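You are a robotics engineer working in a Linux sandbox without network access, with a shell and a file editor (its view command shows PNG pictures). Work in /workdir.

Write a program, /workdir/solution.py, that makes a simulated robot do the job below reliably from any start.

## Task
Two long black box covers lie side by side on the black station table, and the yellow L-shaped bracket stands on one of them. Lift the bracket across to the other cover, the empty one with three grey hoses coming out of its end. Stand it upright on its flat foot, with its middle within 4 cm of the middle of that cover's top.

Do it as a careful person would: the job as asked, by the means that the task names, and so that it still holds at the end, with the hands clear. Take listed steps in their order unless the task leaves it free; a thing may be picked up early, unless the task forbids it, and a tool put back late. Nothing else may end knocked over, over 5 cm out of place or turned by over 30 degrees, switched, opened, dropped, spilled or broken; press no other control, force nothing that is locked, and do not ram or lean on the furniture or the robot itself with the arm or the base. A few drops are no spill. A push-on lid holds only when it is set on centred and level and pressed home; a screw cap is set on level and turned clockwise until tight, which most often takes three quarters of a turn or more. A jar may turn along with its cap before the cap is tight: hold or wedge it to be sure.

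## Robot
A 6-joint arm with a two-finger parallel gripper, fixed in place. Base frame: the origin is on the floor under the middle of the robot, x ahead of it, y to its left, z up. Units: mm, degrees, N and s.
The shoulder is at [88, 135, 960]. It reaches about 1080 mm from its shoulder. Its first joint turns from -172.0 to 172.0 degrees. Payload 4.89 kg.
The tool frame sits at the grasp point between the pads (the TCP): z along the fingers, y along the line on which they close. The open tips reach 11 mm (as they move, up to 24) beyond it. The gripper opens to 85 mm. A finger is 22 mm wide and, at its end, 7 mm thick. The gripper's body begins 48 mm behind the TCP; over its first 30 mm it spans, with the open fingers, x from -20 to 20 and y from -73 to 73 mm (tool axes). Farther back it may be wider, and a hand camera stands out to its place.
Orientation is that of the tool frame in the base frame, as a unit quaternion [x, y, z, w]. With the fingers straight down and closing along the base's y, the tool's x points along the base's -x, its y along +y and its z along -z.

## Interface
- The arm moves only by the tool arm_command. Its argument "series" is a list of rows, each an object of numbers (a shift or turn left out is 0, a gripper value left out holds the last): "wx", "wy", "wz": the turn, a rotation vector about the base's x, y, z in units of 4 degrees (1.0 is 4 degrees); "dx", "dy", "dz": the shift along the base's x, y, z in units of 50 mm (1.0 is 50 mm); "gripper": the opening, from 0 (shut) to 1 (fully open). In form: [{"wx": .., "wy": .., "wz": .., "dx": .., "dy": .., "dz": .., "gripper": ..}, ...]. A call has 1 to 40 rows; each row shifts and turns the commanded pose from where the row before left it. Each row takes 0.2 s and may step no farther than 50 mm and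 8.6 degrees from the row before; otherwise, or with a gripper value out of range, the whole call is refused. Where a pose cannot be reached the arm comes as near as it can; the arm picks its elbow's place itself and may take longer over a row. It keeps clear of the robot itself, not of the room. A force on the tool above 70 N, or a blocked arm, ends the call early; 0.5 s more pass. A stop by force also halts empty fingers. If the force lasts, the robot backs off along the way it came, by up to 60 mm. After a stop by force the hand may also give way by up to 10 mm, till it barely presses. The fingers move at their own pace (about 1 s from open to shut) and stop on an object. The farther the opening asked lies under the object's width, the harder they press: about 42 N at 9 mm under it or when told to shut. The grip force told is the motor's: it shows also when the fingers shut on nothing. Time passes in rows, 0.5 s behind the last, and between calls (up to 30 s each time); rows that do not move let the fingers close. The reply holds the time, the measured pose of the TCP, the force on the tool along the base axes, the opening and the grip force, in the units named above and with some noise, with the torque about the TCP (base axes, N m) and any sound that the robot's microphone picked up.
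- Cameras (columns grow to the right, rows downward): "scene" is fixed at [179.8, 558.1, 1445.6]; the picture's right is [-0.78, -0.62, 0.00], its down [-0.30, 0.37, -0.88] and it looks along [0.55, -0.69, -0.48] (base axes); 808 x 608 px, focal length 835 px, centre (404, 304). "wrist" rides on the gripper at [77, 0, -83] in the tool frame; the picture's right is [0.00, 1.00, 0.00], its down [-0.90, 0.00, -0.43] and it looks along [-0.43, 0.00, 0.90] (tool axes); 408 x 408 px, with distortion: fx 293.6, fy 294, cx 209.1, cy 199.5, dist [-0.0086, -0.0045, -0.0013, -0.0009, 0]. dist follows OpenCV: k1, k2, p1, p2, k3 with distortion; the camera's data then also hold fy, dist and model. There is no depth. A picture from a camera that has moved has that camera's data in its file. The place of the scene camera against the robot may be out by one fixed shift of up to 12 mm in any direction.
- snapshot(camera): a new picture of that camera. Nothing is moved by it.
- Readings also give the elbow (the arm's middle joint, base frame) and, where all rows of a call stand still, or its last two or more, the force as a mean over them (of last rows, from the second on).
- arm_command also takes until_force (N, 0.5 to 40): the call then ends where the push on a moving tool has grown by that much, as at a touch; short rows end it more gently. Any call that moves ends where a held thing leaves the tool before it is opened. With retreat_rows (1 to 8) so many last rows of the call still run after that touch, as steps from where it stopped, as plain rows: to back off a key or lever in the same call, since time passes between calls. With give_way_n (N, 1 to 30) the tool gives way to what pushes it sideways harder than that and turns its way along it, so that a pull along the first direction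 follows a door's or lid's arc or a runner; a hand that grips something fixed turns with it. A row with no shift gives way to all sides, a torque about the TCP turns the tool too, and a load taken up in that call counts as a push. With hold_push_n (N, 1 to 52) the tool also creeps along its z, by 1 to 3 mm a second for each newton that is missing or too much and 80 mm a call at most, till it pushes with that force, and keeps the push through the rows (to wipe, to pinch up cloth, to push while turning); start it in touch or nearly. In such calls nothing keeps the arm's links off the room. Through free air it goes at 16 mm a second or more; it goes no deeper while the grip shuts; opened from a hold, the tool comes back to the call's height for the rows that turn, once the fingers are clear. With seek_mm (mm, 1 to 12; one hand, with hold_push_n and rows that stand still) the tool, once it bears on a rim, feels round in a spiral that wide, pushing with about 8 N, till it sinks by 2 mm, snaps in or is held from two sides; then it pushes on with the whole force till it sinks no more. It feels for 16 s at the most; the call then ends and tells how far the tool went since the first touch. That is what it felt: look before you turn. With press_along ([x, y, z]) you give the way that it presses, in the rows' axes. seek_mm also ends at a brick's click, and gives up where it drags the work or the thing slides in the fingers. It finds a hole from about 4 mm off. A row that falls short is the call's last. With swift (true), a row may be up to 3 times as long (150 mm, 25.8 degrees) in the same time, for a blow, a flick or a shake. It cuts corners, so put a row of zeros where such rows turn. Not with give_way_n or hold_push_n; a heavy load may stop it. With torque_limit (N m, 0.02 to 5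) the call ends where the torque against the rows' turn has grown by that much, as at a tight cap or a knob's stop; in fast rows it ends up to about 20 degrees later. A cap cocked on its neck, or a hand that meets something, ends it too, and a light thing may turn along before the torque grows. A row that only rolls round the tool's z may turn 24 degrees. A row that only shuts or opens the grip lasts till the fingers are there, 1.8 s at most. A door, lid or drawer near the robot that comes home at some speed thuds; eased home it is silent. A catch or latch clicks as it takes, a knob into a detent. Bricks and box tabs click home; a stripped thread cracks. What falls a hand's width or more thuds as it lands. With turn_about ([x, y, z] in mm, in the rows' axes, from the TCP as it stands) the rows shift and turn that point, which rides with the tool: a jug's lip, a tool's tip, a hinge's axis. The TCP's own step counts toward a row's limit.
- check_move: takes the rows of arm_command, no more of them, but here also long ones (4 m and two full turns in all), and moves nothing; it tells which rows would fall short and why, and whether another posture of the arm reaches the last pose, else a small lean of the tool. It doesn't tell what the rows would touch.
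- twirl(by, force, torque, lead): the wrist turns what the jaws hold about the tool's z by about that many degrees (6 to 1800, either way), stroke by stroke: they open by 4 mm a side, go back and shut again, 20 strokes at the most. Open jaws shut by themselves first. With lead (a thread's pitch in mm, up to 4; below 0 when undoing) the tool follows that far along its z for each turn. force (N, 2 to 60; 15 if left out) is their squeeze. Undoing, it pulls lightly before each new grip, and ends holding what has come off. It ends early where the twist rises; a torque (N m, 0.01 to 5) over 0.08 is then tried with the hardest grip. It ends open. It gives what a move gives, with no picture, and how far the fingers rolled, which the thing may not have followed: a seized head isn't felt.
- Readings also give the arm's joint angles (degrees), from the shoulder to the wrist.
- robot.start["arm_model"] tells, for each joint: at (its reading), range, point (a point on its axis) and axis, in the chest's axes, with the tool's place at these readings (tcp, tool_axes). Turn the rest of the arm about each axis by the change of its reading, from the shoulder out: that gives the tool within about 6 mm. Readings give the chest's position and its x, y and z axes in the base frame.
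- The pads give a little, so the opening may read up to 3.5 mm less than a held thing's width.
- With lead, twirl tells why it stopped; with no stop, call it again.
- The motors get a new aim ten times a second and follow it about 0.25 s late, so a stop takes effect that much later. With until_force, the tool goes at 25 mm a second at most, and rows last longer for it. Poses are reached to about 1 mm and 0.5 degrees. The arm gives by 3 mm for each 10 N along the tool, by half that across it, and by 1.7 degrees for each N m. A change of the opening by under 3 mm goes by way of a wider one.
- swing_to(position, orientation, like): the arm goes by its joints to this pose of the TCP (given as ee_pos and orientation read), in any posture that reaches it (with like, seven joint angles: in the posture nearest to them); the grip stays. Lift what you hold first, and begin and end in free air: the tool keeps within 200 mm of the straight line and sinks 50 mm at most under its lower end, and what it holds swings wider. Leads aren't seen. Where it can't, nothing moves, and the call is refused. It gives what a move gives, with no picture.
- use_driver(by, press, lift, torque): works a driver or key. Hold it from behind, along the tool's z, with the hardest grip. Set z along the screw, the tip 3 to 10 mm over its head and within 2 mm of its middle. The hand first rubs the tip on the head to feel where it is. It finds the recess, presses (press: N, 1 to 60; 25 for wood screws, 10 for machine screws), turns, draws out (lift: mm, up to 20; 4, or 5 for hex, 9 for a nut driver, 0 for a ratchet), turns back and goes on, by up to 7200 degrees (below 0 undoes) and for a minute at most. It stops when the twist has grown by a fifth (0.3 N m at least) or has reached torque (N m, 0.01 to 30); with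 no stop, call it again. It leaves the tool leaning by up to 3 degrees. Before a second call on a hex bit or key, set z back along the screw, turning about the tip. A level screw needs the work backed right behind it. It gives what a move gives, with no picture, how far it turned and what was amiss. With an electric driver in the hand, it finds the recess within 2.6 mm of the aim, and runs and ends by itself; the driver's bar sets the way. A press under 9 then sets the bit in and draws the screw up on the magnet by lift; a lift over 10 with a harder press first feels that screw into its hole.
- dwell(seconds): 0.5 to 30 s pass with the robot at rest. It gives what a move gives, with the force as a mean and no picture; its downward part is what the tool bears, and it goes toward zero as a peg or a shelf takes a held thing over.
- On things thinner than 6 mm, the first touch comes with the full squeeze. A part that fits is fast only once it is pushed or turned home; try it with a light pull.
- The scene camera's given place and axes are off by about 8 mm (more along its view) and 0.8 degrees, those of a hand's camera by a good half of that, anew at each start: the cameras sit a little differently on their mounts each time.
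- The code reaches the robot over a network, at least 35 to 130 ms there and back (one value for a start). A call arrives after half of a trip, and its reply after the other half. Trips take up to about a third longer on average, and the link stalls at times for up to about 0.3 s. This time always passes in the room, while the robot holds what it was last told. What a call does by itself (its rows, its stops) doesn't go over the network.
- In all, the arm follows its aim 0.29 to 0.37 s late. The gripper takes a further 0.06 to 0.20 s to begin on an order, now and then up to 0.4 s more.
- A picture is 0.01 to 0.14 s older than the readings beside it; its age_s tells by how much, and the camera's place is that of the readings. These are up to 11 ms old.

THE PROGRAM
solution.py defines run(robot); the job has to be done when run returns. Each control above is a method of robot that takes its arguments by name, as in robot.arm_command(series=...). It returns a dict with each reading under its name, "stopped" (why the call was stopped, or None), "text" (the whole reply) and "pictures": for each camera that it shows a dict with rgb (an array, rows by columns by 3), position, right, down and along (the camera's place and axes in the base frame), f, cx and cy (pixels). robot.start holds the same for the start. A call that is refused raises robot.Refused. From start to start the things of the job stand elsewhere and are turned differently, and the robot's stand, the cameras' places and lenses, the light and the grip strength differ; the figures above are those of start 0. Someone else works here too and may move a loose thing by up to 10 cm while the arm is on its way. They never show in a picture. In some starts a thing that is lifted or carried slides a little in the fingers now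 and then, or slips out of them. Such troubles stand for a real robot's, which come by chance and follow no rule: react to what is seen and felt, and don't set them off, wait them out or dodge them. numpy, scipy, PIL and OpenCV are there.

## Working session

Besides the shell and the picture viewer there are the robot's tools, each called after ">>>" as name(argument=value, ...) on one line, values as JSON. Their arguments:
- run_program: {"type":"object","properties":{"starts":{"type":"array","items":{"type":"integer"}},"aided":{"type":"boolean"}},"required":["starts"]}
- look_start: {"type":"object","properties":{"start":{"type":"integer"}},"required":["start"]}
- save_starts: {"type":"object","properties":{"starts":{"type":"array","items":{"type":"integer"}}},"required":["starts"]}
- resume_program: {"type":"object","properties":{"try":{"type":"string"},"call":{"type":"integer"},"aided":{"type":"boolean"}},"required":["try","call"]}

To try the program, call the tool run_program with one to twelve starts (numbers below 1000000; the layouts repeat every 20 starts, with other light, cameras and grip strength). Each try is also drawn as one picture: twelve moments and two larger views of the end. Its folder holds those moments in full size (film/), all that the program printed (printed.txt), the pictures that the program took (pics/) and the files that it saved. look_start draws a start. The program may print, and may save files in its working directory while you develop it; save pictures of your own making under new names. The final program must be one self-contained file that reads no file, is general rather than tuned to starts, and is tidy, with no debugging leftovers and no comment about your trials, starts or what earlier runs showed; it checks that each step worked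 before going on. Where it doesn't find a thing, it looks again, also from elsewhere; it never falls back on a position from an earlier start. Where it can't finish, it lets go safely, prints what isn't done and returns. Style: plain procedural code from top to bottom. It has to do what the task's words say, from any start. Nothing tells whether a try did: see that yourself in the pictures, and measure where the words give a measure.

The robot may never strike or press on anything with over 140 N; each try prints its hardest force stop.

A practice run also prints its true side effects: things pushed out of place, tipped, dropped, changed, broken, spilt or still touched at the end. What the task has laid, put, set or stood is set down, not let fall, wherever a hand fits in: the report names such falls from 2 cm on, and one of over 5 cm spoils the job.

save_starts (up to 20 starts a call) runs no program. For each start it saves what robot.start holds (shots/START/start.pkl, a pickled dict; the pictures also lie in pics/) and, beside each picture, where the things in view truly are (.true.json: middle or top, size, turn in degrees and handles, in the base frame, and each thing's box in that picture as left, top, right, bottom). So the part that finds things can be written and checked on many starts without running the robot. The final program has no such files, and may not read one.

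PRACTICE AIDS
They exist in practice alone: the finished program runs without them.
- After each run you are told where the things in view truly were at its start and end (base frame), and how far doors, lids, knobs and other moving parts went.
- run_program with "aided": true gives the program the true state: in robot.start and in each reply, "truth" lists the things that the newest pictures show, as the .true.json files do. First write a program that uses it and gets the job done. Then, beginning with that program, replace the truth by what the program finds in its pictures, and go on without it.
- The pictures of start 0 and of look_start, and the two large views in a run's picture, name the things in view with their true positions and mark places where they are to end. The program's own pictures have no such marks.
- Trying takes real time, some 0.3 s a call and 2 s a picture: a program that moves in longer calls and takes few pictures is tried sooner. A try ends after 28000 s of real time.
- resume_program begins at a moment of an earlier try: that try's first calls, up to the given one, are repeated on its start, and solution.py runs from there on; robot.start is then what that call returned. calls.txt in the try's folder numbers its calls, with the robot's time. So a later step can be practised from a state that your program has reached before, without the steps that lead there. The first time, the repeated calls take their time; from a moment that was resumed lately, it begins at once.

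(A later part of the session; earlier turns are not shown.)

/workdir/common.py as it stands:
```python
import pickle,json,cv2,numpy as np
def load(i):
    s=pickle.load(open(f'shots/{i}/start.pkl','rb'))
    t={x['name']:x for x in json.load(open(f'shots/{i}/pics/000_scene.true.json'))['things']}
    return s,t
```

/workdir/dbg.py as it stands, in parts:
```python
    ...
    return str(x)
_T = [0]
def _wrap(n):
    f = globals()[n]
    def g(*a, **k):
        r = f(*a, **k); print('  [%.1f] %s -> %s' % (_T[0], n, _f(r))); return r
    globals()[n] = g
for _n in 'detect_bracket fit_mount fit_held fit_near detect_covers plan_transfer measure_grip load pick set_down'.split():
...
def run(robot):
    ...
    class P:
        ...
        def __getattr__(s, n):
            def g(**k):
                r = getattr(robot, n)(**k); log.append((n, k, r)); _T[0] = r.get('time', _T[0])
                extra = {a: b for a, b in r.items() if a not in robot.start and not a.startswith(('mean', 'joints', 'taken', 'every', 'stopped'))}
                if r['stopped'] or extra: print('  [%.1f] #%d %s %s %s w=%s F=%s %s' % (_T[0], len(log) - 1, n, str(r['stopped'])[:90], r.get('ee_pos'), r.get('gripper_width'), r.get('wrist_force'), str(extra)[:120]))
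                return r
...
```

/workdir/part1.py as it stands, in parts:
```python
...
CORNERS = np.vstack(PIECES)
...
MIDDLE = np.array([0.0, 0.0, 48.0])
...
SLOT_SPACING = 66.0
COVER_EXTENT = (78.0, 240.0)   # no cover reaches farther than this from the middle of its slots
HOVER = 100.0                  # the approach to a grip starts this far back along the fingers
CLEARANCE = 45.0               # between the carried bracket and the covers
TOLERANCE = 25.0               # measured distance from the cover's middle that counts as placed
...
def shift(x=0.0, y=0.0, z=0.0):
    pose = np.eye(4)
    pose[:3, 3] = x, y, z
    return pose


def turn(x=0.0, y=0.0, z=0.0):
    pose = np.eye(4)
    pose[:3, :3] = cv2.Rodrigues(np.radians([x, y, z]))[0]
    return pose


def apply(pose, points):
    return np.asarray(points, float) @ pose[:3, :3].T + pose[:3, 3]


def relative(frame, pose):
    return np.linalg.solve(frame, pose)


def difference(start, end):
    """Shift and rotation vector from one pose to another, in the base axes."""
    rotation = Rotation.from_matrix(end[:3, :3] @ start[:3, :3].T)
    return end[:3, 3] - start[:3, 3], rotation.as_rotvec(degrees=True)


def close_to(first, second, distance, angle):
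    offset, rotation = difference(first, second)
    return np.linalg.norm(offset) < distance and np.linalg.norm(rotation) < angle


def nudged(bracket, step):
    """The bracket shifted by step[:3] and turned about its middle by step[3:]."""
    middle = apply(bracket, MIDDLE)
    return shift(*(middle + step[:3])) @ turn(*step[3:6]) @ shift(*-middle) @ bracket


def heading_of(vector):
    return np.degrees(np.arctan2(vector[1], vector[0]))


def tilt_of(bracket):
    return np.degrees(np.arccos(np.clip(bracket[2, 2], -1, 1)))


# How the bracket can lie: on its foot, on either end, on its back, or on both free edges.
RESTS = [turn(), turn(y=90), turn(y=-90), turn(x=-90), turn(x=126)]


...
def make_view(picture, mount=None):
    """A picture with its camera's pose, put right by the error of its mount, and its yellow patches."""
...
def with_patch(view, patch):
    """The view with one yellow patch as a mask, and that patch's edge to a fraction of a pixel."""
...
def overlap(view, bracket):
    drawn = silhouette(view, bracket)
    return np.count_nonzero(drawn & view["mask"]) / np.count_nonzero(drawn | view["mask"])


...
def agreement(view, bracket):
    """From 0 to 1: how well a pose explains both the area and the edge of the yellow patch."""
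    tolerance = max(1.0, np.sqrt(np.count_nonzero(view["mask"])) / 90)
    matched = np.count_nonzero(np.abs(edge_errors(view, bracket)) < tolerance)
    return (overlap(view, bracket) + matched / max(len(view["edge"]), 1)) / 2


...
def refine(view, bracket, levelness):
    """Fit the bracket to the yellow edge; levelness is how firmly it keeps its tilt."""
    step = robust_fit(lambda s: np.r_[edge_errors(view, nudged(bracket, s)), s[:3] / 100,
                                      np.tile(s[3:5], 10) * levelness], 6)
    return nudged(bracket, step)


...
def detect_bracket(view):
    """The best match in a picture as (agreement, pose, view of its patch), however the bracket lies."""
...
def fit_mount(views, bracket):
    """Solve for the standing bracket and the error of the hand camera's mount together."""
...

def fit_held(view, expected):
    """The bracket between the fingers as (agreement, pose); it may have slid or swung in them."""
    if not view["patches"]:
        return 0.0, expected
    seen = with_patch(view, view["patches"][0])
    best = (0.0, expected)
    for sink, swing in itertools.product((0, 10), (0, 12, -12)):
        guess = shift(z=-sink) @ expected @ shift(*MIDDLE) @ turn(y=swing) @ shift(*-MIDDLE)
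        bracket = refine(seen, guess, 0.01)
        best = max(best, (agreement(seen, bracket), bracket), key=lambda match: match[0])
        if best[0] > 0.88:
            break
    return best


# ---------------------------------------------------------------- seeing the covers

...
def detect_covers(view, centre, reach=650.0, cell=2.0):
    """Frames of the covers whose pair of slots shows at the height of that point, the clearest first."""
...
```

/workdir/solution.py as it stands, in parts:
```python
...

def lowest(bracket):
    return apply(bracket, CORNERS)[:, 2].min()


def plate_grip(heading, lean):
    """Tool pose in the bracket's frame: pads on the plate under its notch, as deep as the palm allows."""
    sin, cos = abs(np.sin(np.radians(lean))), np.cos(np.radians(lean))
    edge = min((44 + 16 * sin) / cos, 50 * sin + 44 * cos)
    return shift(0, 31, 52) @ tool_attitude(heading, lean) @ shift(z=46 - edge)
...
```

View /workdir/runs/003_start3/film.png

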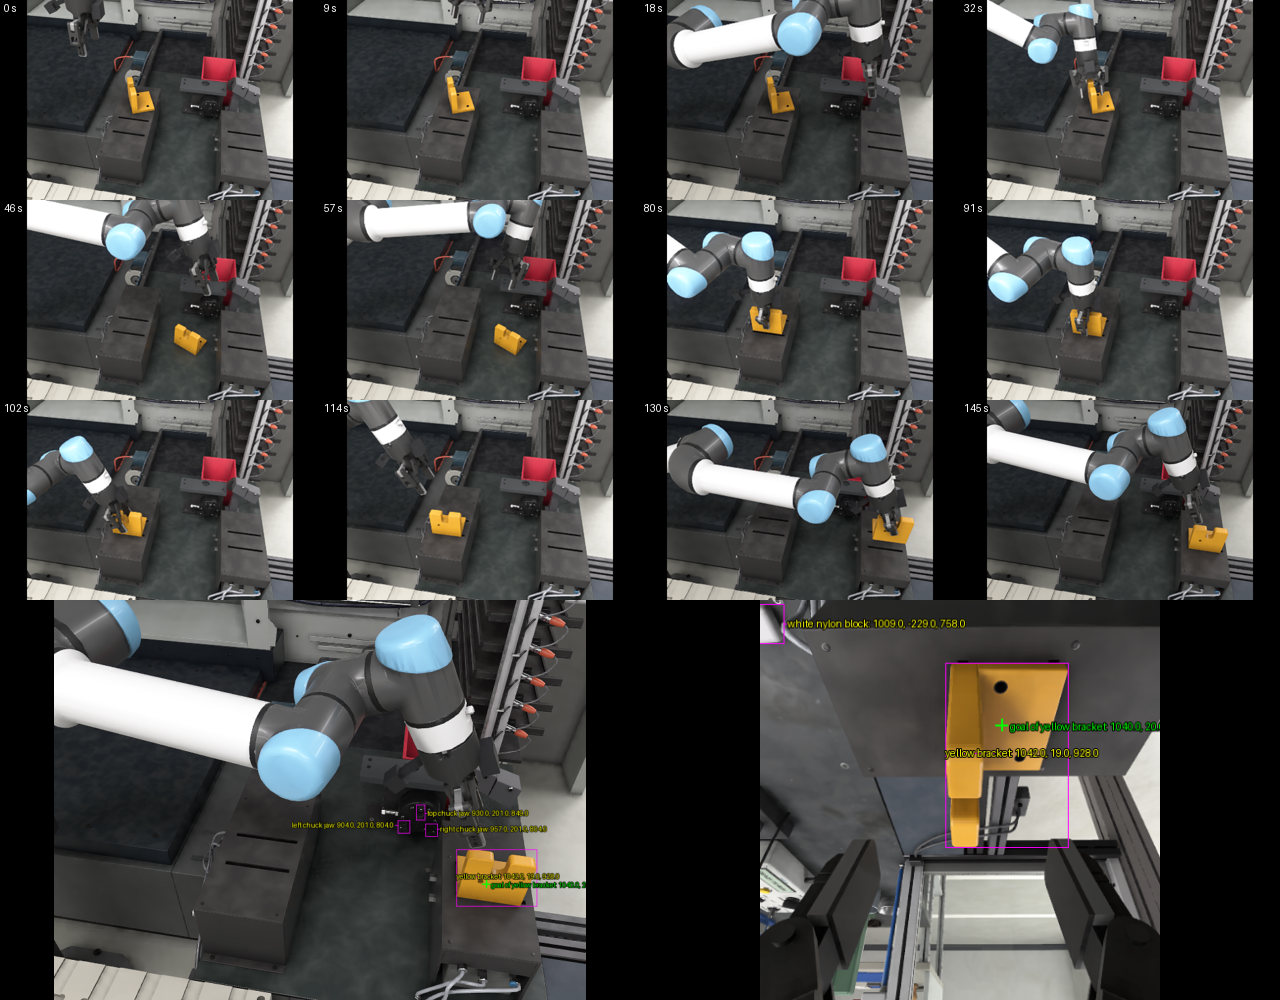

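```bash
cd /workdir; python3 - <<'E'
import re
s=open('part1.py').read()
a=s.index("def fit_held"); b=s.index("# ---------------------------------------------------------------- seeing the covers")
s=s[:a]+'''def fit_near(view, guesses):
    """The best (agreement, pose) for the largest yellow patch, starting from the likeliest guesses."""
    best = (0.0, guesses[0])
    if not view["patches"]:
        return best
    seen = with_patch(view, view["patches"][0])
    for guess in guesses[:1] + sorted(guesses[1:], key=lambda pose: -overlap(seen, pose))[:5]:
        bracket = refine(seen, guess, 0.01)
        best = max(best, (agreement(seen, bracket), bracket), key=lambda match: match[0])
        if best[0] > 0.85:
            break
    return best


'''+s[b:]
s=s.replace('''COVER_EXTENT = (78.0, 240.0)   # no cover reaches farther than this from the middle of its slots
''','''COVER_EXTENT = (76.0, 240.0)   # no cover reaches farther than this from the middle of its slots
OPENING = 52.0                 # clears the plate, and lets one finger into the notch
''')
s=s.replace('''# How the bracket can lie: on its foot, on either end, on its back, or on both free edges.
RESTS = [turn(), turn(y=90), turn(y=-90), turn(x=-90), turn(x=126)]
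''','''def lowest(bracket):
    return apply(bracket, CORNERS)[:, 2].min()


# How the bracket can lie: on its foot, on either end, on its back, or on both free edges.
RESTS = [turn(), turn(y=90), turn(y=-90), turn(x=-90), turn(x=126)]
REST_RANKS = [1, 2, 2, 3, 4]
''')
open('part1.py','w').write(s)
E
cat > part2.py <<'E'


# ---------------------------------------------------------------- moving

def tool_attitude(heading, lean):
    """Fingers down, leaning their tips toward the heading; the camera is on the opposite side."""
    return turn(z=heading) @ turn(y=180 - lean)


def tool_pose(rig):
    rotation = Rotation.from_quat(rig["now"]["orientation"])
    return shift(*rig["now"]["ee_pos"]) @ turn(*rotation.as_rotvec(degrees=True))


def tool_angles(tool):
    """Heading, pitch and roll; the heading is kept near the arm's own so that the wrist never winds up."""
    angles = Rotation.from_matrix((tool @ turn(y=180))[:3, :3]).as_euler("ZYX", degrees=True)
    outward = heading_of(tool[:3, 3])
    angles[0] = outward + (angles[0] - outward + 180) % 360 - 180
    return angles


def path_through(poses, step, step_angle):
    path = [poses[0]]
    for start, end in zip(poses, poses[1:]):
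        first, last = (np.r_[pose[:3, 3], tool_angles(pose)] for pose in (start, end))
        change = last - first
        count = int(max(np.linalg.norm(change[:3]) / step,
                        np.hypot(abs(change[3]) + abs(change[5]), change[4]) / step_angle)) + 1
        for x, y, z, heading, pitch, roll in np.linspace(first, last, count + 1)[1:]:
            path.append(shift(x, y, z) @ turn(z=heading) @ turn(y=pitch) @ turn(x=roll) @ turn(y=180))
    return path


def rows_through(poses, step, step_angle):
    path = path_through(poses, step, step_angle)
    return [dict(zip(("dx", "dy", "dz", "wx", "wy", "wz"), np.r_[offset / 50, rotation / 4].tolist()))
            for offset, rotation in map(difference, path, path[1:])]


def command(rig, rows, **options):
    """Run the rows; false if they were stopped early."""
    for first in range(0, len(rows), 40):
        rig["now"] = rig["robot"].arm_command(series=rows[first:first + 40], **options)
        if rig["now"]["stopped"]:
            return False
    return True


def move(rig, *poses, step=35.0, step_angle=7.5, **options):
    """Go through the poses; true if the tool arrived at the last."""
    rows = rows_through([tool_pose(rig), *poses], step, step_angle) + [{}, {}]
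    return command(rig, rows, **options) and close_to(tool_pose(rig), poses[-1], 6, 3)


def reachable(rig, *poses):
    rows = rows_through([tool_pose(rig), *poses], 400, 45)
    return "fall short" not in rig["robot"].check_move(series=rows)["text"]


def raised(pose, height):
    return shift(z=max(0.0, height - pose[2, 3])) @ pose


def travel(rig, target):
    """Take the empty hand to a pose: across above anything on the covers, then down by feel."""
    above = raised(target, rig["free_height"])
    if not move(rig, raised(tool_pose(rig), rig["free_height"]), above):
        return False
    return close_to(above, target, 3, 1) or move(rig, target, step=6, until_force=8)


def set_opening(rig, width):
    command(rig, [{"gripper": width / 85}, {}, {}])


def load(rig):
    """The weight that hangs on the tool, in N."""
    rig["now"] = rig["robot"].dwell(seconds=0.6)
    return -rig["now"]["mean force"][2]


def holding(rig):
    return 5 < rig["now"]["gripper_width"] < 45 and rig["now"]["grasp_force"] > 5


# ---------------------------------------------------------------- looking

def look(rig, camera="wrist"):
    picture = rig["robot"].snapshot(camera=camera)["pictures"][camera]
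    return make_view(picture, rig["mount"] if camera == "wrist" else None)


def look_at(rig, point, swing, lean, distance):
    """A wrist picture of the point, clear of the fingers; swing is the heading away from straight out."""
    in_tool = apply(rig["camera_in_tool"], np.array([0, -0.14, 1]) * distance)
    for share in (0.0, 0.35, 0.7, 1.0):
        attitude = tool_attitude(heading_of(point) + swing * (1 - share), lean + (30 - lean) * share)
        target = raised(shift(*point) @ attitude @ shift(*-in_tool), rig["free_height"])
        if reachable(rig, target):
            travel(rig, target)
            break
    return look(rig)


def search_views(rig):
    """Pictures of the whole work area: from where the arm is, then with the arm in other places."""
    yield look(rig, "scene")
    yield look(rig)
    height = rig["now"]["chest position"][2] + 220
    for heading in (0, 40, -40):
        travel(rig, turn(z=heading) @ shift(560, 0, height) @ tool_attitude(0, 5))
        yield look(rig)
        yield look(rig, "scene")


def search_bracket(rig):
    """A first, rough pose of the bracket."""
    for view in search_views(rig):
        score, bracket, _ = detect_bracket(view)
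        if score > 0.7:
            return bracket
    return None


def survey_bracket(rig):
    """Look at the bracket from three sides, which gives its pose and the error of the hand camera's mount."""
    bracket, views = None, []
    for swing, lean in [(-60, 10), (60, -25), (0, 0)] * 3:
        if bracket is None:
            bracket = search_bracket(rig)
        if bracket is None:
            return None
        score, bracket, view = detect_bracket(look_at(rig, apply(bracket, MIDDLE), swing, lean, 310))
        if score < 0.7:
            bracket = None
            continue
        views = views[-2:] + [dict(view, score=score)]
        if len(views) == 3:
            score, fitted, mount = fit_mount(views, bracket)
            if score > min(view["score"] for view in views) - 0.1 and close_to(np.eye(4), mount, 30, 3):
                rig["mount"] = mount
                return fitted
    return None


def is_over(cover, bracket):
    return np.all(np.abs(relative(cover, bracket)[:2, 3]) < np.add(COVER_EXTENT, 30))


def stands_on(cover, bracket):
    return is_over(cover, bracket) and abs(bracket[2, 3] - cover[2, 3]) < 10 and tilt_of(bracket) < 5


def find_covers(rig, bracket):
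    """The cover under the bracket and the empty one beside it, both measured with the hand camera."""
    for view in search_views(rig):
        for rough in detect_covers(view, bracket[:3, 3]):
            if is_over(rough, bracket) or abs(relative(rough, bracket)[1, 3]) > COVER_EXTENT[1] + 30:
                continue
            for lean, distance in ((15, 340), (25, 400)):
                goals = detect_covers(look_at(rig, rough[:3, 3], 0, lean, distance), rough[:3, 3], 200.0, 1.0)
                if goals and not is_over(goals[0], bracket):
                    opposite = goals[0] @ shift(relative(goals[0], bracket)[0, 3])
                    homes = detect_covers(look_at(rig, opposite[:3, 3], 0, -15, 370), opposite[:3, 3], 250.0)
                    return next((home for home in homes if is_over(home, bracket)), opposite), goals[0]
    return None


def locate_bracket(rig, near):
    """The bracket's pose from the hand camera. Unless it stands on a cover, two pictures have to agree."""
    between = (rig["covers"][0][:3, 3] + rig["covers"][1][:3, 3]) / 2
    sides = [(0, -15, 370), (55, 0, 340), (-55, 0, 340), (0, 15, 340)]
    matches = []
    for count, side in enumerate([None] + sides * 2):
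        if count == 1:
            set_opening(rig, 85)
        if count == len(sides) + 1:
            rough = search_bracket(rig)
            near = near if rough is None else apply(rough, MIDDLE)
        view = look_at(rig, between if count == 1 and not matches else near, *side) if side else look(rig)
        score, bracket, seen = detect_bracket(view)
        if score < 0.6:
            continue
        if score > 0.8 and any(stands_on(cover, bracket) for cover in rig["covers"]):
            return bracket
        matches = sorted(matches + [(score, bracket, seen)], key=lambda match: -match[0])[:3]
        near = apply(matches[0][1], MIDDLE)
        for (_, pose, _), (_, _, other_view) in itertools.permutations(matches, 2):
            fitted = refine(other_view, pose, 0.02)
            if agreement(other_view, fitted) > 0.75 and close_to(fitted, pose, 10, 6):
                return pose
    return None


# ---------------------------------------------------------------- planning

def grip_depth(angle, edge):
    """How far the TCP can pass a point that lies that far from the free edge, before the palm touches."""
    sin, cos = abs(np.sin(np.radians(angle))), np.cos(np.radians(angle))
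    return 46 - min((edge + 12 * sin) / max(cos, 0.01), (50 + 12 * cos) / max(sin, 0.01), 50 * sin + edge * cos)


def all_grips():
    """(cost, tool pose in the bracket's frame): on the plate under its notch, on the foot, across a prong."""
    grips = []
    for angle in (0, 15, -15, 25, -25, 35, -35, 45, -45, 60, -60, 75, -75, 90, -90):
        grips.append((0, shift(0, 31, 52) @ tool_attitude(0, angle) @ shift(z=grip_depth(angle, 44))))
    for angle in range(-90, 91, 15):
        on_foot = shift(0, -6, 5) @ turn(x=90) @ tool_attitude(0, angle)
        grips.append((20, on_foot @ shift(z=min(grip_depth(angle, 35), -1))))
    for angle, y, z in ((0, 31, 86), (-30, 26, 88), (30, 36, 88), (63, 43, 84), (95, 42, 75), (126, 39, 77)):
        grips += [(50, shift(x, y, z) @ tool_attitude(-90, angle)) for x in (31, -31)]
    return [(cost, grip @ turn(z=flip)) for cost, grip in grips for flip in (0, 180)]


def hand_points(camera):
    """Points through the fingers, their links, the palm, the wrist and the camera, in the tool's frame."""
    half = OPENING / 2
    boxes = [((-11, -half - 8, -15), (11, half + 8, 22)), ((-18, -half - 26, -48), (18, half + 26, -18)),
             ((-20, -68, -90), (20, 68, -48)), ((-40, -40, -200), (40, 40, -80)),
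             (camera - (22, 24, 32), camera + (28, 24, 10))]
    return np.vstack([list(itertools.product(*np.linspace(low, high, 6).T)) for low, high in boxes])


def pose_cost(rig, tool, floor):
    """How awkward it is to bring the hand to that pose along its fingers; infinite if it would hit something."""
    lean = 180 - tilt_of(tool)
    outward = tool[:2, 2] @ tool[:2, 3] / np.linalg.norm(tool[:2, 3])
    forearm = tool[2, 3] - 242 * tool[2, 2] - 100 * np.sin(np.arctan2(outward, -tool[2, 2]))
    if lean > 66 or forearm < rig["covers"][0][2, 3] + 75:
        return np.inf
    twist = abs(tool_angles(tool)[0] - heading_of(tool[:3, 3]))
    ways = (tool, tool @ shift(z=-HOVER / 2), tool @ shift(z=-HOVER))
    points = np.vstack([apply(pose, rig["hand"]) for pose in ways])
    if twist > 165 or points[:, 2].min() < floor + 1.5:
        return np.inf
    for cover in rig["covers"]:
        local = apply(np.linalg.inv(cover), points)
        low = np.abs(local[local[:, 2] < 3, :2])
        if np.all(low < COVER_EXTENT, axis=1).any():
            return np.inf
    beyond_gap = max(0.0, low[:, 1].max(initial=0) - 120)
    return lean + twist / 30 + 5 * beyond_gap


def staging_places(cover):
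    """(cost, pose) for each way to lay the bracket on the middle of a cover; the nearer to upright, the cheaper."""
    places = []
    for (rank, rest), yaw in itertools.product(zip(REST_RANKS, RESTS), (0, 90, 180, 270)):
        centred = turn(z=yaw) @ rest @ shift(*-MIDDLE)
        places.append((300 * rank, cover @ shift(z=-lowest(centred)) @ centred))
    return places


def carry_poses(rig, grip, origin, place):
    """Tool poses over both places, so high that the bracket clears the covers all the way between them."""
    level = rig["covers"][0][2, 3] + CLEARANCE
    ends = [shift(z=level - lowest(bracket)) @ bracket @ grip for bracket in (origin, place)]
    dip = level - min(lowest(tool @ np.linalg.inv(grip)) for tool in path_through(ends, 100, 15))
    return [shift(z=dip) @ tool for tool in ends]


def choose(rig, bracket, grips, places):
    """The cheapest (grip, place) that the arm can carry out."""
    options = []
    for index, (grip_cost, grip) in enumerate(grips):
        cost = grip_cost + pose_cost(rig, bracket @ grip, lowest(bracket))
        cost += 400 * sum(close_to(bracket @ grip, blocked, 25, 20) for blocked in rig["blocked"])
        if cost < np.inf:
            options += [(cost + place_cost + pose_cost(rig, place @ grip, lowest(place)), index, place)
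                        for place_cost, place in places]
    out_of_reach = set()
    for cost, index, place in sorted(options, key=lambda option: option[0]):
        if cost == np.inf or index in out_of_reach:
            continue
        grip = grips[index][1]
        lifted, over = carry_poses(rig, grip, bracket, place)
        taking = [bracket @ grip @ shift(z=-HOVER), bracket @ grip, lifted]
        with_reserve = shift(*0.005 * over[:2, 3]) @ over
        if reachable(rig, *taking, with_reserve, place @ grip, place @ grip @ shift(z=-HOVER)):
            return grip, place
        if not reachable(rig, *taking):
            out_of_reach.add(index)
    return None


def plan_transfer(rig, bracket):
    """To the goal if one grip serves both ends; else to the first cover, to be gripped anew there."""
    home, goal = rig["covers"]
    return choose(rig, bracket, all_grips(), [(0, goal), (0, goal @ turn(z=180))] + staging_places(home))


# ---------------------------------------------------------------- handling

def withdraw(rig):
    """Open the hand and draw it back along its fingers."""
    set_opening(rig, OPENING)
    move(rig, tool_pose(rig) @ shift(z=-HOVER - 10), step=20)


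def pick(rig, bracket, grip):
    """Close on the bracket, after checking on the way that it is still where it was seen."""
    set_opening(rig, OPENING)
    if not travel(rig, bracket @ grip @ shift(z=-HOVER)):
        rig["blocked"].append(bracket @ grip)
        return False
    score, seen = fit_near(look(rig), [bracket])
    if score < 0.55 or not close_to(seen, bracket, 10, 6):
        print("The bracket is not where it was seen; looking again.")
        if score < 0.55:
            rig["blocked"].append(bracket @ grip)
        return False
    move(rig, seen @ grip @ shift(z=-0.7 * HOVER), seen @ grip, step=5, until_force=6)
    _, closer = fit_near(look(rig), [seen])
    if close_to(tool_pose(rig), seen @ grip, 6, 3) and close_to(closer @ grip, seen @ grip, 8, 8):
        set_opening(rig, 0)
        if holding(rig):
            return True
    print("The fingers did not get round the bracket; looking again.")
    rig["blocked"].append(bracket @ grip)
    withdraw(rig)
    return False


def measure_grip(rig, grip):
    """The tool's pose in the held bracket's frame as the hand camera sees it; it may have slid or swung."""
    tool = tool_pose(rig)
    guesses = [shift(z=-sink) @ tool @ shift(z=10) @ turn(y=sign * swing) @ shift(z=-10) @ np.linalg.inv(grip)
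               for sink in (0, 10) for swing in range(0, 121, 12) for sign in (1, -1) if swing or sign > 0]
    score, bracket = fit_near(look(rig), guesses)
    seen = relative(bracket, tool)
    between_pads = seen[:3, 1] @ grip[:3, 1] > 0.99 and abs(relative(grip, seen)[1, 3]) < 6
    return seen if score > 0.6 and between_pads else grip


def lower_until_borne(rig, depth):
    """Lower the held bracket, by about that much at most, until what is under it takes its weight."""
    bottom = shift(z=-depth) @ tool_pose(rig)
    for _ in range(4):
        move(rig, bottom, step=3, until_force=8)
        for _ in range(3):
            if load(rig) < 1.2:
                return True
            move(rig, shift(z=-1.5) @ tool_pose(rig))
        if tool_pose(rig)[2, 3] < bottom[2, 3]:
            break
    return load(rig) < 1.2


def set_down(rig, grip, place):
    """Level the held bracket over the place, as far as the arm reaches, and stand it there."""
    levelling = difference(tool_pose(rig), place @ grip)[1]
    for share in (0.0, 0.5, 1.0):
        bracket = nudged(place, np.r_[0, 0, 0, -share * levelling])
        above = shift(z=lowest(place) + 12 - lowest(bracket)) @ bracket @ grip
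        if reachable(rig, above):
            move(rig, above, step=10, step_angle=3)
            break
    return lower_until_borne(rig, tool_pose(rig)[2, 3] - above[2, 3] + 25)


def let_go(rig):
    """Put whatever is still held down where it is, and take the hand away."""
    if holding(rig) and load(rig) > 2:
        lower_until_borne(rig, 250)
    withdraw(rig)


def transfer(rig, grip, place):
    """Lift the gripped bracket, carry it over and set it down; false if that was not done."""
    taken = tool_pose(rig)
    origin = taken @ np.linalg.inv(grip)
    lifted, over = carry_poses(rig, grip, origin, place)
    guard = {} if stands_on(rig["covers"][0], origin) else {"until_force": 25}
    if not move(rig, lifted, step=12, **guard):
        if holding(rig):
            rig["blocked"].append(taken)
        return False
    if load(rig) < 2:
        return False
    actual = measure_grip(rig, grip)
    if not close_to(actual, grip, 10, 12):
        print("The bracket moved in the fingers; setting it down to grip it anew.")
        held = tool_pose(rig) @ np.linalg.inv(actual)
        home, goal = rig["covers"]
        plan = choose(rig, held, [(0, actual)], staging_places(goal if stands_on(goal, origin) else home))
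        if plan is None:
            return False
        place = plan[1]
        lifted, over = carry_poses(rig, actual, held, place)
        move(rig, lifted, step=12)
    arrived = move(rig, over, step=25, step_angle=6) or (holding(rig) and move(rig, over, step=15, until_force=20))
    return arrived and holding(rig) and set_down(rig, measure_grip(rig, actual), place)


# ---------------------------------------------------------------- the job

def do_job(rig):
    """Gives None when the bracket stands on the goal, else what is not done."""
    bracket = survey_bracket(rig)
    if bracket is None:
        return "the yellow bracket was not found"
    rig["free_height"] = bracket[2, 3] + 148
    rig["covers"] = find_covers(rig, bracket)
    if rig["covers"] is None:
        return "the empty cover was not found"
    goal = rig["covers"][1]
    for _ in range(ATTEMPTS):
        plan = plan_transfer(rig, bracket)
        if plan is None:
            return "no safe grip reaches the bracket as it lies"
        grip, place = plan
        if pick(rig, bracket, grip):
            if not transfer(rig, grip, place):
                print("The carry was held up." if holding(rig) and load(rig) > 2 else "The bracket left the fingers.")
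            bracket = tool_pose(rig) @ np.linalg.inv(grip)
            let_go(rig)
        bracket = locate_bracket(rig, apply(bracket, MIDDLE))
        if bracket is None:
            return "the bracket is lost from view"
        distance = np.linalg.norm(relative(goal, bracket)[:2, 3])
        if stands_on(goal, bracket) and distance < TOLERANCE:
            print(f"Done: the bracket stands {distance:.0f} mm from the middle of the other cover.")
            return None
    return f"the bracket does not stand on the other cover after {ATTEMPTS} attempts"


def run(robot):
    rig = {"robot": robot, "now": robot.start, "mount": None, "blocked": [],
           "free_height": robot.start["ee_pos"][2]}
    rig["camera_in_tool"] = relative(tool_pose(rig), make_view(robot.start["pictures"]["wrist"])["camera"])
    rig["hand"] = hand_points(rig["camera_in_tool"][:3, 3])
    try:
        problem = do_job(rig)
    except robot.Refused as refusal:
        problem = f"the robot refused a call ({refusal})"
        if holding(rig):
            let_go(rig)
    if problem:
        print(f"Not done: {problem}.")
E
sed -i 's/^TOLERANCE = .*/&\nATTEMPTS = 14/' part1.py
python3 - <<'E'
s=open('/workdir/dbg.py').read()
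s=s.replace("print('  [","_p('  [").replace("_T = [0]","_T = [0]\n_LF = open('dbg.txt','w')\ndef _p(x): _LF.write(x+'\\n'); _LF.flush()\n_print = print\ndef print(x): _p(x); _print('[%.0f] %s' % (_T[0], x))").replace("'every', 'stopped'","'every', 'stopped', 'would'")
open('/workdir/dbg.py','w').write(s)
E
cat part1.py part2.py dbg.py > solution.py; python3 -c "
import solution as s
from common import *
for c,g in s.all_grips()[::2]: print(c,g[:3,3],g[:3,2],g[:3,1]) if g[0,2]>-.01 and g[0,3]<30 else 0
print([load(i)[0]['wrist_force'][2] for i in range(20)])"
```

```text
0 [ 0. 31. 50.] [ 0.  0. -1.] [0. 1. 0.]
0 [-0.7 31.  54.7] [ 0.3  0.  -1. ] [0. 1. 0.]
0 [-3.4 31.  59.4] [ 0.4  0.  -0.9] [0. 1. 0.]
0 [-9.2 31.  65.2] [ 0.6  0.  -0.8] [0. 1. 0.]
0 [-14.5  31.   66.5] [ 0.7  0.  -0.7] [0. 1. 0.]
0 [-16.2  31.   61.3] [ 0.9  0.  -0.5] [0. 1. 0.]
0 [-8.7 31.  54.3] [ 1.   0.  -0.3] [0. 1. 0.]
0 [-4. 31. 52.] [1. 0. 0.] [0. 1. 0.]
20 [-0. -7.  5.] [ 0.  1. -0.] [0. 0. 1.]
20 [-0.3 -7.   5. ] [ 0.3  1.  -0. ] [0. 0. 1.]
20 [-0.7 -7.2  5. ] [ 0.5  0.9 -0. ] [0. 0. 1.]
20 [-10. -16.   5.] [ 0.7  0.7 -0. ] [0. 0. 1.]
20 [-12.8 -13.4   5. ] [ 0.9  0.5 -0. ] [0. 0. 1.]
20 [-8.7 -8.3  5. ] [ 1.   0.3 -0. ] [0. 0. 1.]
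20 [-4. -6.  5.] [ 1. -0.  0.] [0. 0. 1.]
50 [-31.  31.  86.] [ 0. -0. -1.] [1. 0. 0.]
50 [-31.  26.  88.] [-0.   0.5 -0.9] [1. 0. 0.]
50 [-31.  36.  88.] [ 0.  -0.5 -0.9] [1. 0. 0.]
50 [-31.  43.  84.] [ 0.  -0.9 -0.5] [1. 0. 0.]
50 [-31.  42.  75.] [ 0.  -1.   0.1] [1. 0. 0.]
50 [-31.  39.  77.] [ 0.  -0.8  0.6] [1. 0. 0.]
[-0.2, 0.5, -0.3, -0.6, -0.5, -0.3, 0.2, -0.3, 0.6, -0.5, 0.3, 0.1, 0.7, -0.3, -0.9, -0.1, -0.4, 0.5, 0.0, 0.0]
```

>>> run_program(starts=[3,6,7,8,9,10,11,12])

```text
start 3: the program ran to its end; ended at 56 s after 53 calls; force stops 0; side effects: none; picture: runs/004_start3/film.png
truly, at the start (base frame, mm): yellow bracket middle [668.0, 136.0, 928.0], turned 114.0 degrees; right black cover top [1040.0, 20.0, 880.0], turned 0.0 degrees
truly, at the end (base frame, mm): yellow bracket middle [1045.0, 18.0, 928.0], turned -180.0 degrees; right black cover top [1040.0, 20.0, 880.0], turned 0.0 degrees; top chuck jaw middle [930.0, 201.0, 849.0], slid to 0.0 (shut 0.0, open 12.0); right chuck jaw middle [957.0, 201.0, 804.0], slid to 0.0 (shut 0.0, open 12.0); left chuck jaw middle [904.0, 201.0, 804.0], slid to 0.0 (shut 0.0, open 12.0); white nylon block middle [1009.0, -229.0, 758.0], turned 2.0 degrees
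truly, parts that move: top chuck jaw slides from 0 (shut) to 12 (open) mm: 0 at the start, 0 to 0 on the way, 0 at the end; left chuck jaw slides from 0 (shut) to 12 (open) mm: 0 at the start, 0 to 0 on the way, 0 at the end; right chuck jaw slides from 0 (shut) to 12 (open) mm: 0 at the start, 0 to 0 on the way, 0 at the end
[56] Done: the bracket stands 2 mm from the middle of the other cover.

start 6: the program ran to its end; ended at 70 s after 60 calls; force stops 0; side effects: none; picture: runs/004_start6/film.png
truly, at the start (base frame, mm): yellow bracket middle [652.0, 60.0, 928.0], turned 19.0 degrees; right black cover top [1040.0, -30.0, 880.0], turned 0.0 degrees; brass spigot middle [453.0, -410.0, 783.0], turned 0.0 degrees; steel spigot middle [381.0, -410.0, 783.0], turned 0.0 degrees; hand brush middle [291.0, -520.0, 789.0], turned 90.0 degrees; steel spigot middle [453.0, -478.0, 783.0], turned 0.0 degrees; steel spigot middle [381.0, -478.0, 783.0], turned 0.0 degrees; brass spigot middle [525.0, -410.0, 783.0], turned 0.0 degrees; steel spigot middle [525.0, -478.0, 783.0], turned 0.0 degrees; parts pallet middle [525.0, -378.0, 765.0], turned 0.0 degrees
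truly, at the end (base frame, mm): yellow bracket middle [1044.0, -31.0, 928.0], turned 0.0 degrees; right black cover top [1040.0, -30.0, 880.0], turned 0.0 degrees; top chuck jaw middle [930.0, 151.0, 849.0], slid to 0.0 (shut 0.0, open 12.0); right chuck jaw middle [957.0, 151.0, 804.0], slid to 0.0 (shut 0.0, open 12.0); left chuck jaw middle [904.0, 151.0, 804.0], slid to 0.0 (shut 0.0, open 12.0); red reject bin middle [957.0, 353.0, 819.0], turned 0.0 degrees; white nylon block middle [904.0, -317.0, 758.0], turned 2.0 degrees
truly, parts that move: top chuck jaw slides from 0 (shut) to 12 (open) mm: 0 at the start, 0 to 0 on the way, 0 at the end; left chuck jaw slides from 0 (shut) to 12 (open) mm: 0 at the start, 0 to 0 on the way, 0 at the end; right chuck jaw slides from 0 (shut) to 12 (open) mm: 0 at the start, 0 to 0 on the way, 0 at the end
[31] The fingers did not get round the bracket; looking again.
[70] Done: the bracket stands 1 mm from the middle of the other cover.

start 7: the program ran to its end; ended at 55 s after 51 calls; force stops 0; side effects: none; picture: runs/004_start7/film.png
truly, at the start (base frame, mm): yellow bracket middle [644.0, 98.0, 928.0], turned -123.0 degrees; right black cover top [1040.0, -30.0, 880.0], turned 0.0 degrees
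truly, at the end (base frame, mm): yellow bracket middle [1041.0, -31.0, 928.0], turned -178.0 degrees; right black cover top [1040.0, -30.0, 880.0], turned 0.0 degrees; top chuck jaw middle [930.0, 151.0, 849.0], slid to 0.0 (shut 0.0, open 12.0); right chuck jaw middle [957.0, 151.0, 804.0], slid to 0.0 (shut 0.0, open 12.0); left chuck jaw middle [904.0, 151.0, 804.0], slid to 0.0 (shut 0.0, open 12.0); white nylon block middle [1009.0, -371.0, 758.0], turned 2.0 degrees
truly, parts that move: top chuck jaw slides from 0 (shut) to 12 (open) mm: 0 at the start, 0 to 0 on the way, 0 at the end; left chuck jaw slides from 0 (shut) to 12 (open) mm: 0 at the start, 0 to 0 on the way, 0 at the end; right chuck jaw slides from 0 (shut) to 12 (open) mm: 0 at the start, 0 to 0 on the way, 0 at the end
[55] Done: the bracket stands 3 mm from the middle of the other cover.

start 8: the program ran to its end; ended at 56 s after 43 calls; force stops 0; side effects: none; picture: runs/004_start8/film.png
truly, at the start (base frame, mm): yellow bracket middle [597.0, 88.0, 928.0], turned 27.0 degrees; right black cover top [990.0, -30.0, 880.0], turned 0.0 degrees
truly, at the end (base frame, mm): yellow bracket middle [995.0, -30.0, 928.0], turned 0.0 degrees; right black cover top [990.0, -30.0, 880.0], turned 0.0 degrees; right chuck jaw middle [907.0, 151.0, 804.0], slid to 0.0 (shut 0.0, open 12.0); red reject bin middle [907.0, 353.0, 819.0], turned 0.0 degrees
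truly, parts that move: top chuck jaw slides from 0 (shut) to 12 (open) mm: 0 at the start, 0 to 0 on the way, 0 at the end; left chuck jaw slides from 0 (shut) to 12 (open) mm: 0 at the start, 0 to 0 on the way, 0 at the end; right chuck jaw slides from 0 (shut) to 12 (open) mm: 0 at the start, 0 to 0 on the way, 0 at the end
[56] Done: the bracket stands 1 mm from the middle of the other cover.

start 9: the program ran to its end; ended at 60 s after 54 calls; force stops 0; side effects: none; picture: runs/004_start9/film.png
truly, at the start (base frame, mm): yellow bracket middle [657.0, 122.0, 928.0], turned 143.0 degrees; right black cover top [1040.0, -30.0, 880.0], turned 0.0 degrees; top chuck jaw middle [930.0, 151.0, 849.0], slid to 0.0 (shut 0.0, open 12.0); left chuck jaw middle [904.0, 151.0, 804.0], slid to 0.0 (shut 0.0, open 12.0)
truly, at the end (base frame, mm): yellow bracket middle [1044.0, -31.0, 928.0], turned 179.0 degrees; right black cover top [1040.0, -30.0, 880.0], turned 0.0 degrees; top chuck jaw middle [930.0, 151.0, 849.0], slid to 0.0 (shut 0.0, open 12.0); right chuck jaw middle [957.0, 151.0, 804.0], slid to 0.0 (shut 0.0, open 12.0); left chuck jaw middle [904.0, 151.0, 804.0], slid to 0.0 (shut 0.0, open 12.0); white nylon block middle [1061.0, -317.0, 758.0], turned 2.0 degrees
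truly, parts that move: top chuck jaw slides from 0 (shut) to 12 (open) mm: 0 at the start, 0 to 0 on the way, 0 at the end; left chuck jaw slides from 0 (shut) to 12 (open) mm: 0 at the start, 0 to 0 on the way, 0 at the end; right chuck jaw slides from 0 (shut) to 12 (open) mm: 0 at the start, 0 to 0 on the way, 0 at the end
[60] Done: the bracket stands 0 mm from the middle of the other cover.

start 10: the program ran to its end; ended at 64 s after 52 calls; force stops 0; side effects: none; picture: runs/004_start10/film.png
truly, at the start (base frame, mm): yellow bracket middle [635.0, 101.0, 928.0], turned -71.0 degrees; right black cover top [990.0, -30.0, 880.0], turned 0.0 degrees
truly, at the end (base frame, mm): yellow bracket middle [995.0, -31.0, 928.0], turned 1.0 degrees; right black cover top [990.0, -30.0, 880.0], turned 0.0 degrees; top chuck jaw middle [880.0, 151.0, 849.0], slid to 0.0 (shut 0.0, open 12.0); right chuck jaw middle [907.0, 151.0, 804.0], slid to 0.0 (shut 0.0, open 12.0); left chuck jaw middle [854.0, 151.0, 804.0], slid to 0.0 (shut 0.0, open 12.0); red reject bin middle [907.0, 353.0, 819.0], turned 0.0 degrees; white nylon block middle [864.0, -317.0, 758.0], turned 2.0 degrees
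truly, parts that move: top chuck jaw slides from 0 (shut) to 12 (open) mm: 0 at the start, 0 to 0 on the way, 0 at the end; left chuck jaw slides from 0 (shut) to 12 (open) mm: 0 at the start, 0 to 0 on the way, 0 at the end; right chuck jaw slides from 0 (shut) to 12 (open) mm: 0 at the start, 0 to 0 on the way, 0 at the end
[28] The bracket is not where it was seen; looking again.
[64] Done: the bracket stands 1 mm from the middle of the other cover.

start 11: the program ran to its end; ended at 58 s after 45 calls; force stops 0; side effects: none; picture: runs/004_start11/film.png
truly, at the start (base frame, mm): yellow bracket middle [644.0, 138.0, 928.0], turned -87.0 degrees; right black cover top [990.0, -30.0, 880.0], turned 0.0 degrees
truly, at the end (base frame, mm): yellow bracket middle [993.0, -32.0, 928.0], turned -180.0 degrees; right black cover top [990.0, -30.0, 880.0], turned 0.0 degrees; top chuck jaw middle [880.0, 151.0, 849.0], slid to 0.0 (shut 0.0, open 12.0); right chuck jaw middle [907.0, 151.0, 804.0], slid to 0.0 (shut 0.0, open 12.0); left chuck jaw middle [854.0, 151.0, 804.0], slid to 0.0 (shut 0.0, open 12.0); white nylon block middle [810.0, -317.0, 758.0], turned 2.0 degrees
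truly, parts that move: top chuck jaw slides from 0 (shut) to 12 (open) mm: 0 at the start, 0 to 0 on the way, 0 at the end; left chuck jaw slides from 0 (shut) to 12 (open) mm: 0 at the start, 0 to 0 on the way, 0 at the end; right chuck jaw slides from 0 (shut) to 12 (open) mm: 0 at the start, 0 to 0 on the way, 0 at the end
[58] Done: the bracket stands 2 mm from the middle of the other cover.

start 12: the program ran to its end; ended at 63 s after 48 calls; force stops 0; side effects: none; picture: runs/004_start12/film.png
truly, at the start (base frame, mm): yellow bracket middle [331.0, 421.0, 928.0], turned 47.0 degrees; right black cover top [686.0, 643.0, 880.0], turned 45.0 degrees
truly, at the end (base frame, mm): yellow bracket middle [690.0, 647.0, 928.0], turned 46.0 degrees; right black cover top [686.0, 643.0, 880.0], turned 45.0 degrees; top chuck jaw middle [480.0, 694.0, 849.0], slid to 0.0 (shut 0.0, open 12.0); right chuck jaw middle [499.0, 712.0, 804.0], slid to 0.0 (shut 0.0, open 12.0); left chuck jaw middle [462.0, 675.0, 804.0], slid to 0.0 (shut 0.0, open 12.0); red reject bin middle [357.0, 856.0, 819.0], turned 45.0 degrees
truly, parts that move: top chuck jaw slides from 0 (shut) to 12 (open) mm: 0 at the start, 0 to 0 on the way, 0 at the end; left chuck jaw slides from 0 (shut) to 12 (open) mm: 0 at the start, 0 to 0 on the way, 0 at the end; right chuck jaw slides from 0 (shut) to 12 (open) mm: 0 at the start, 0 to 0 on the way, 0 at the end
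[27] The bracket is not where it was seen; looking again.
[63] Done: the bracket stands 1 mm from the middle of the other cover.
```

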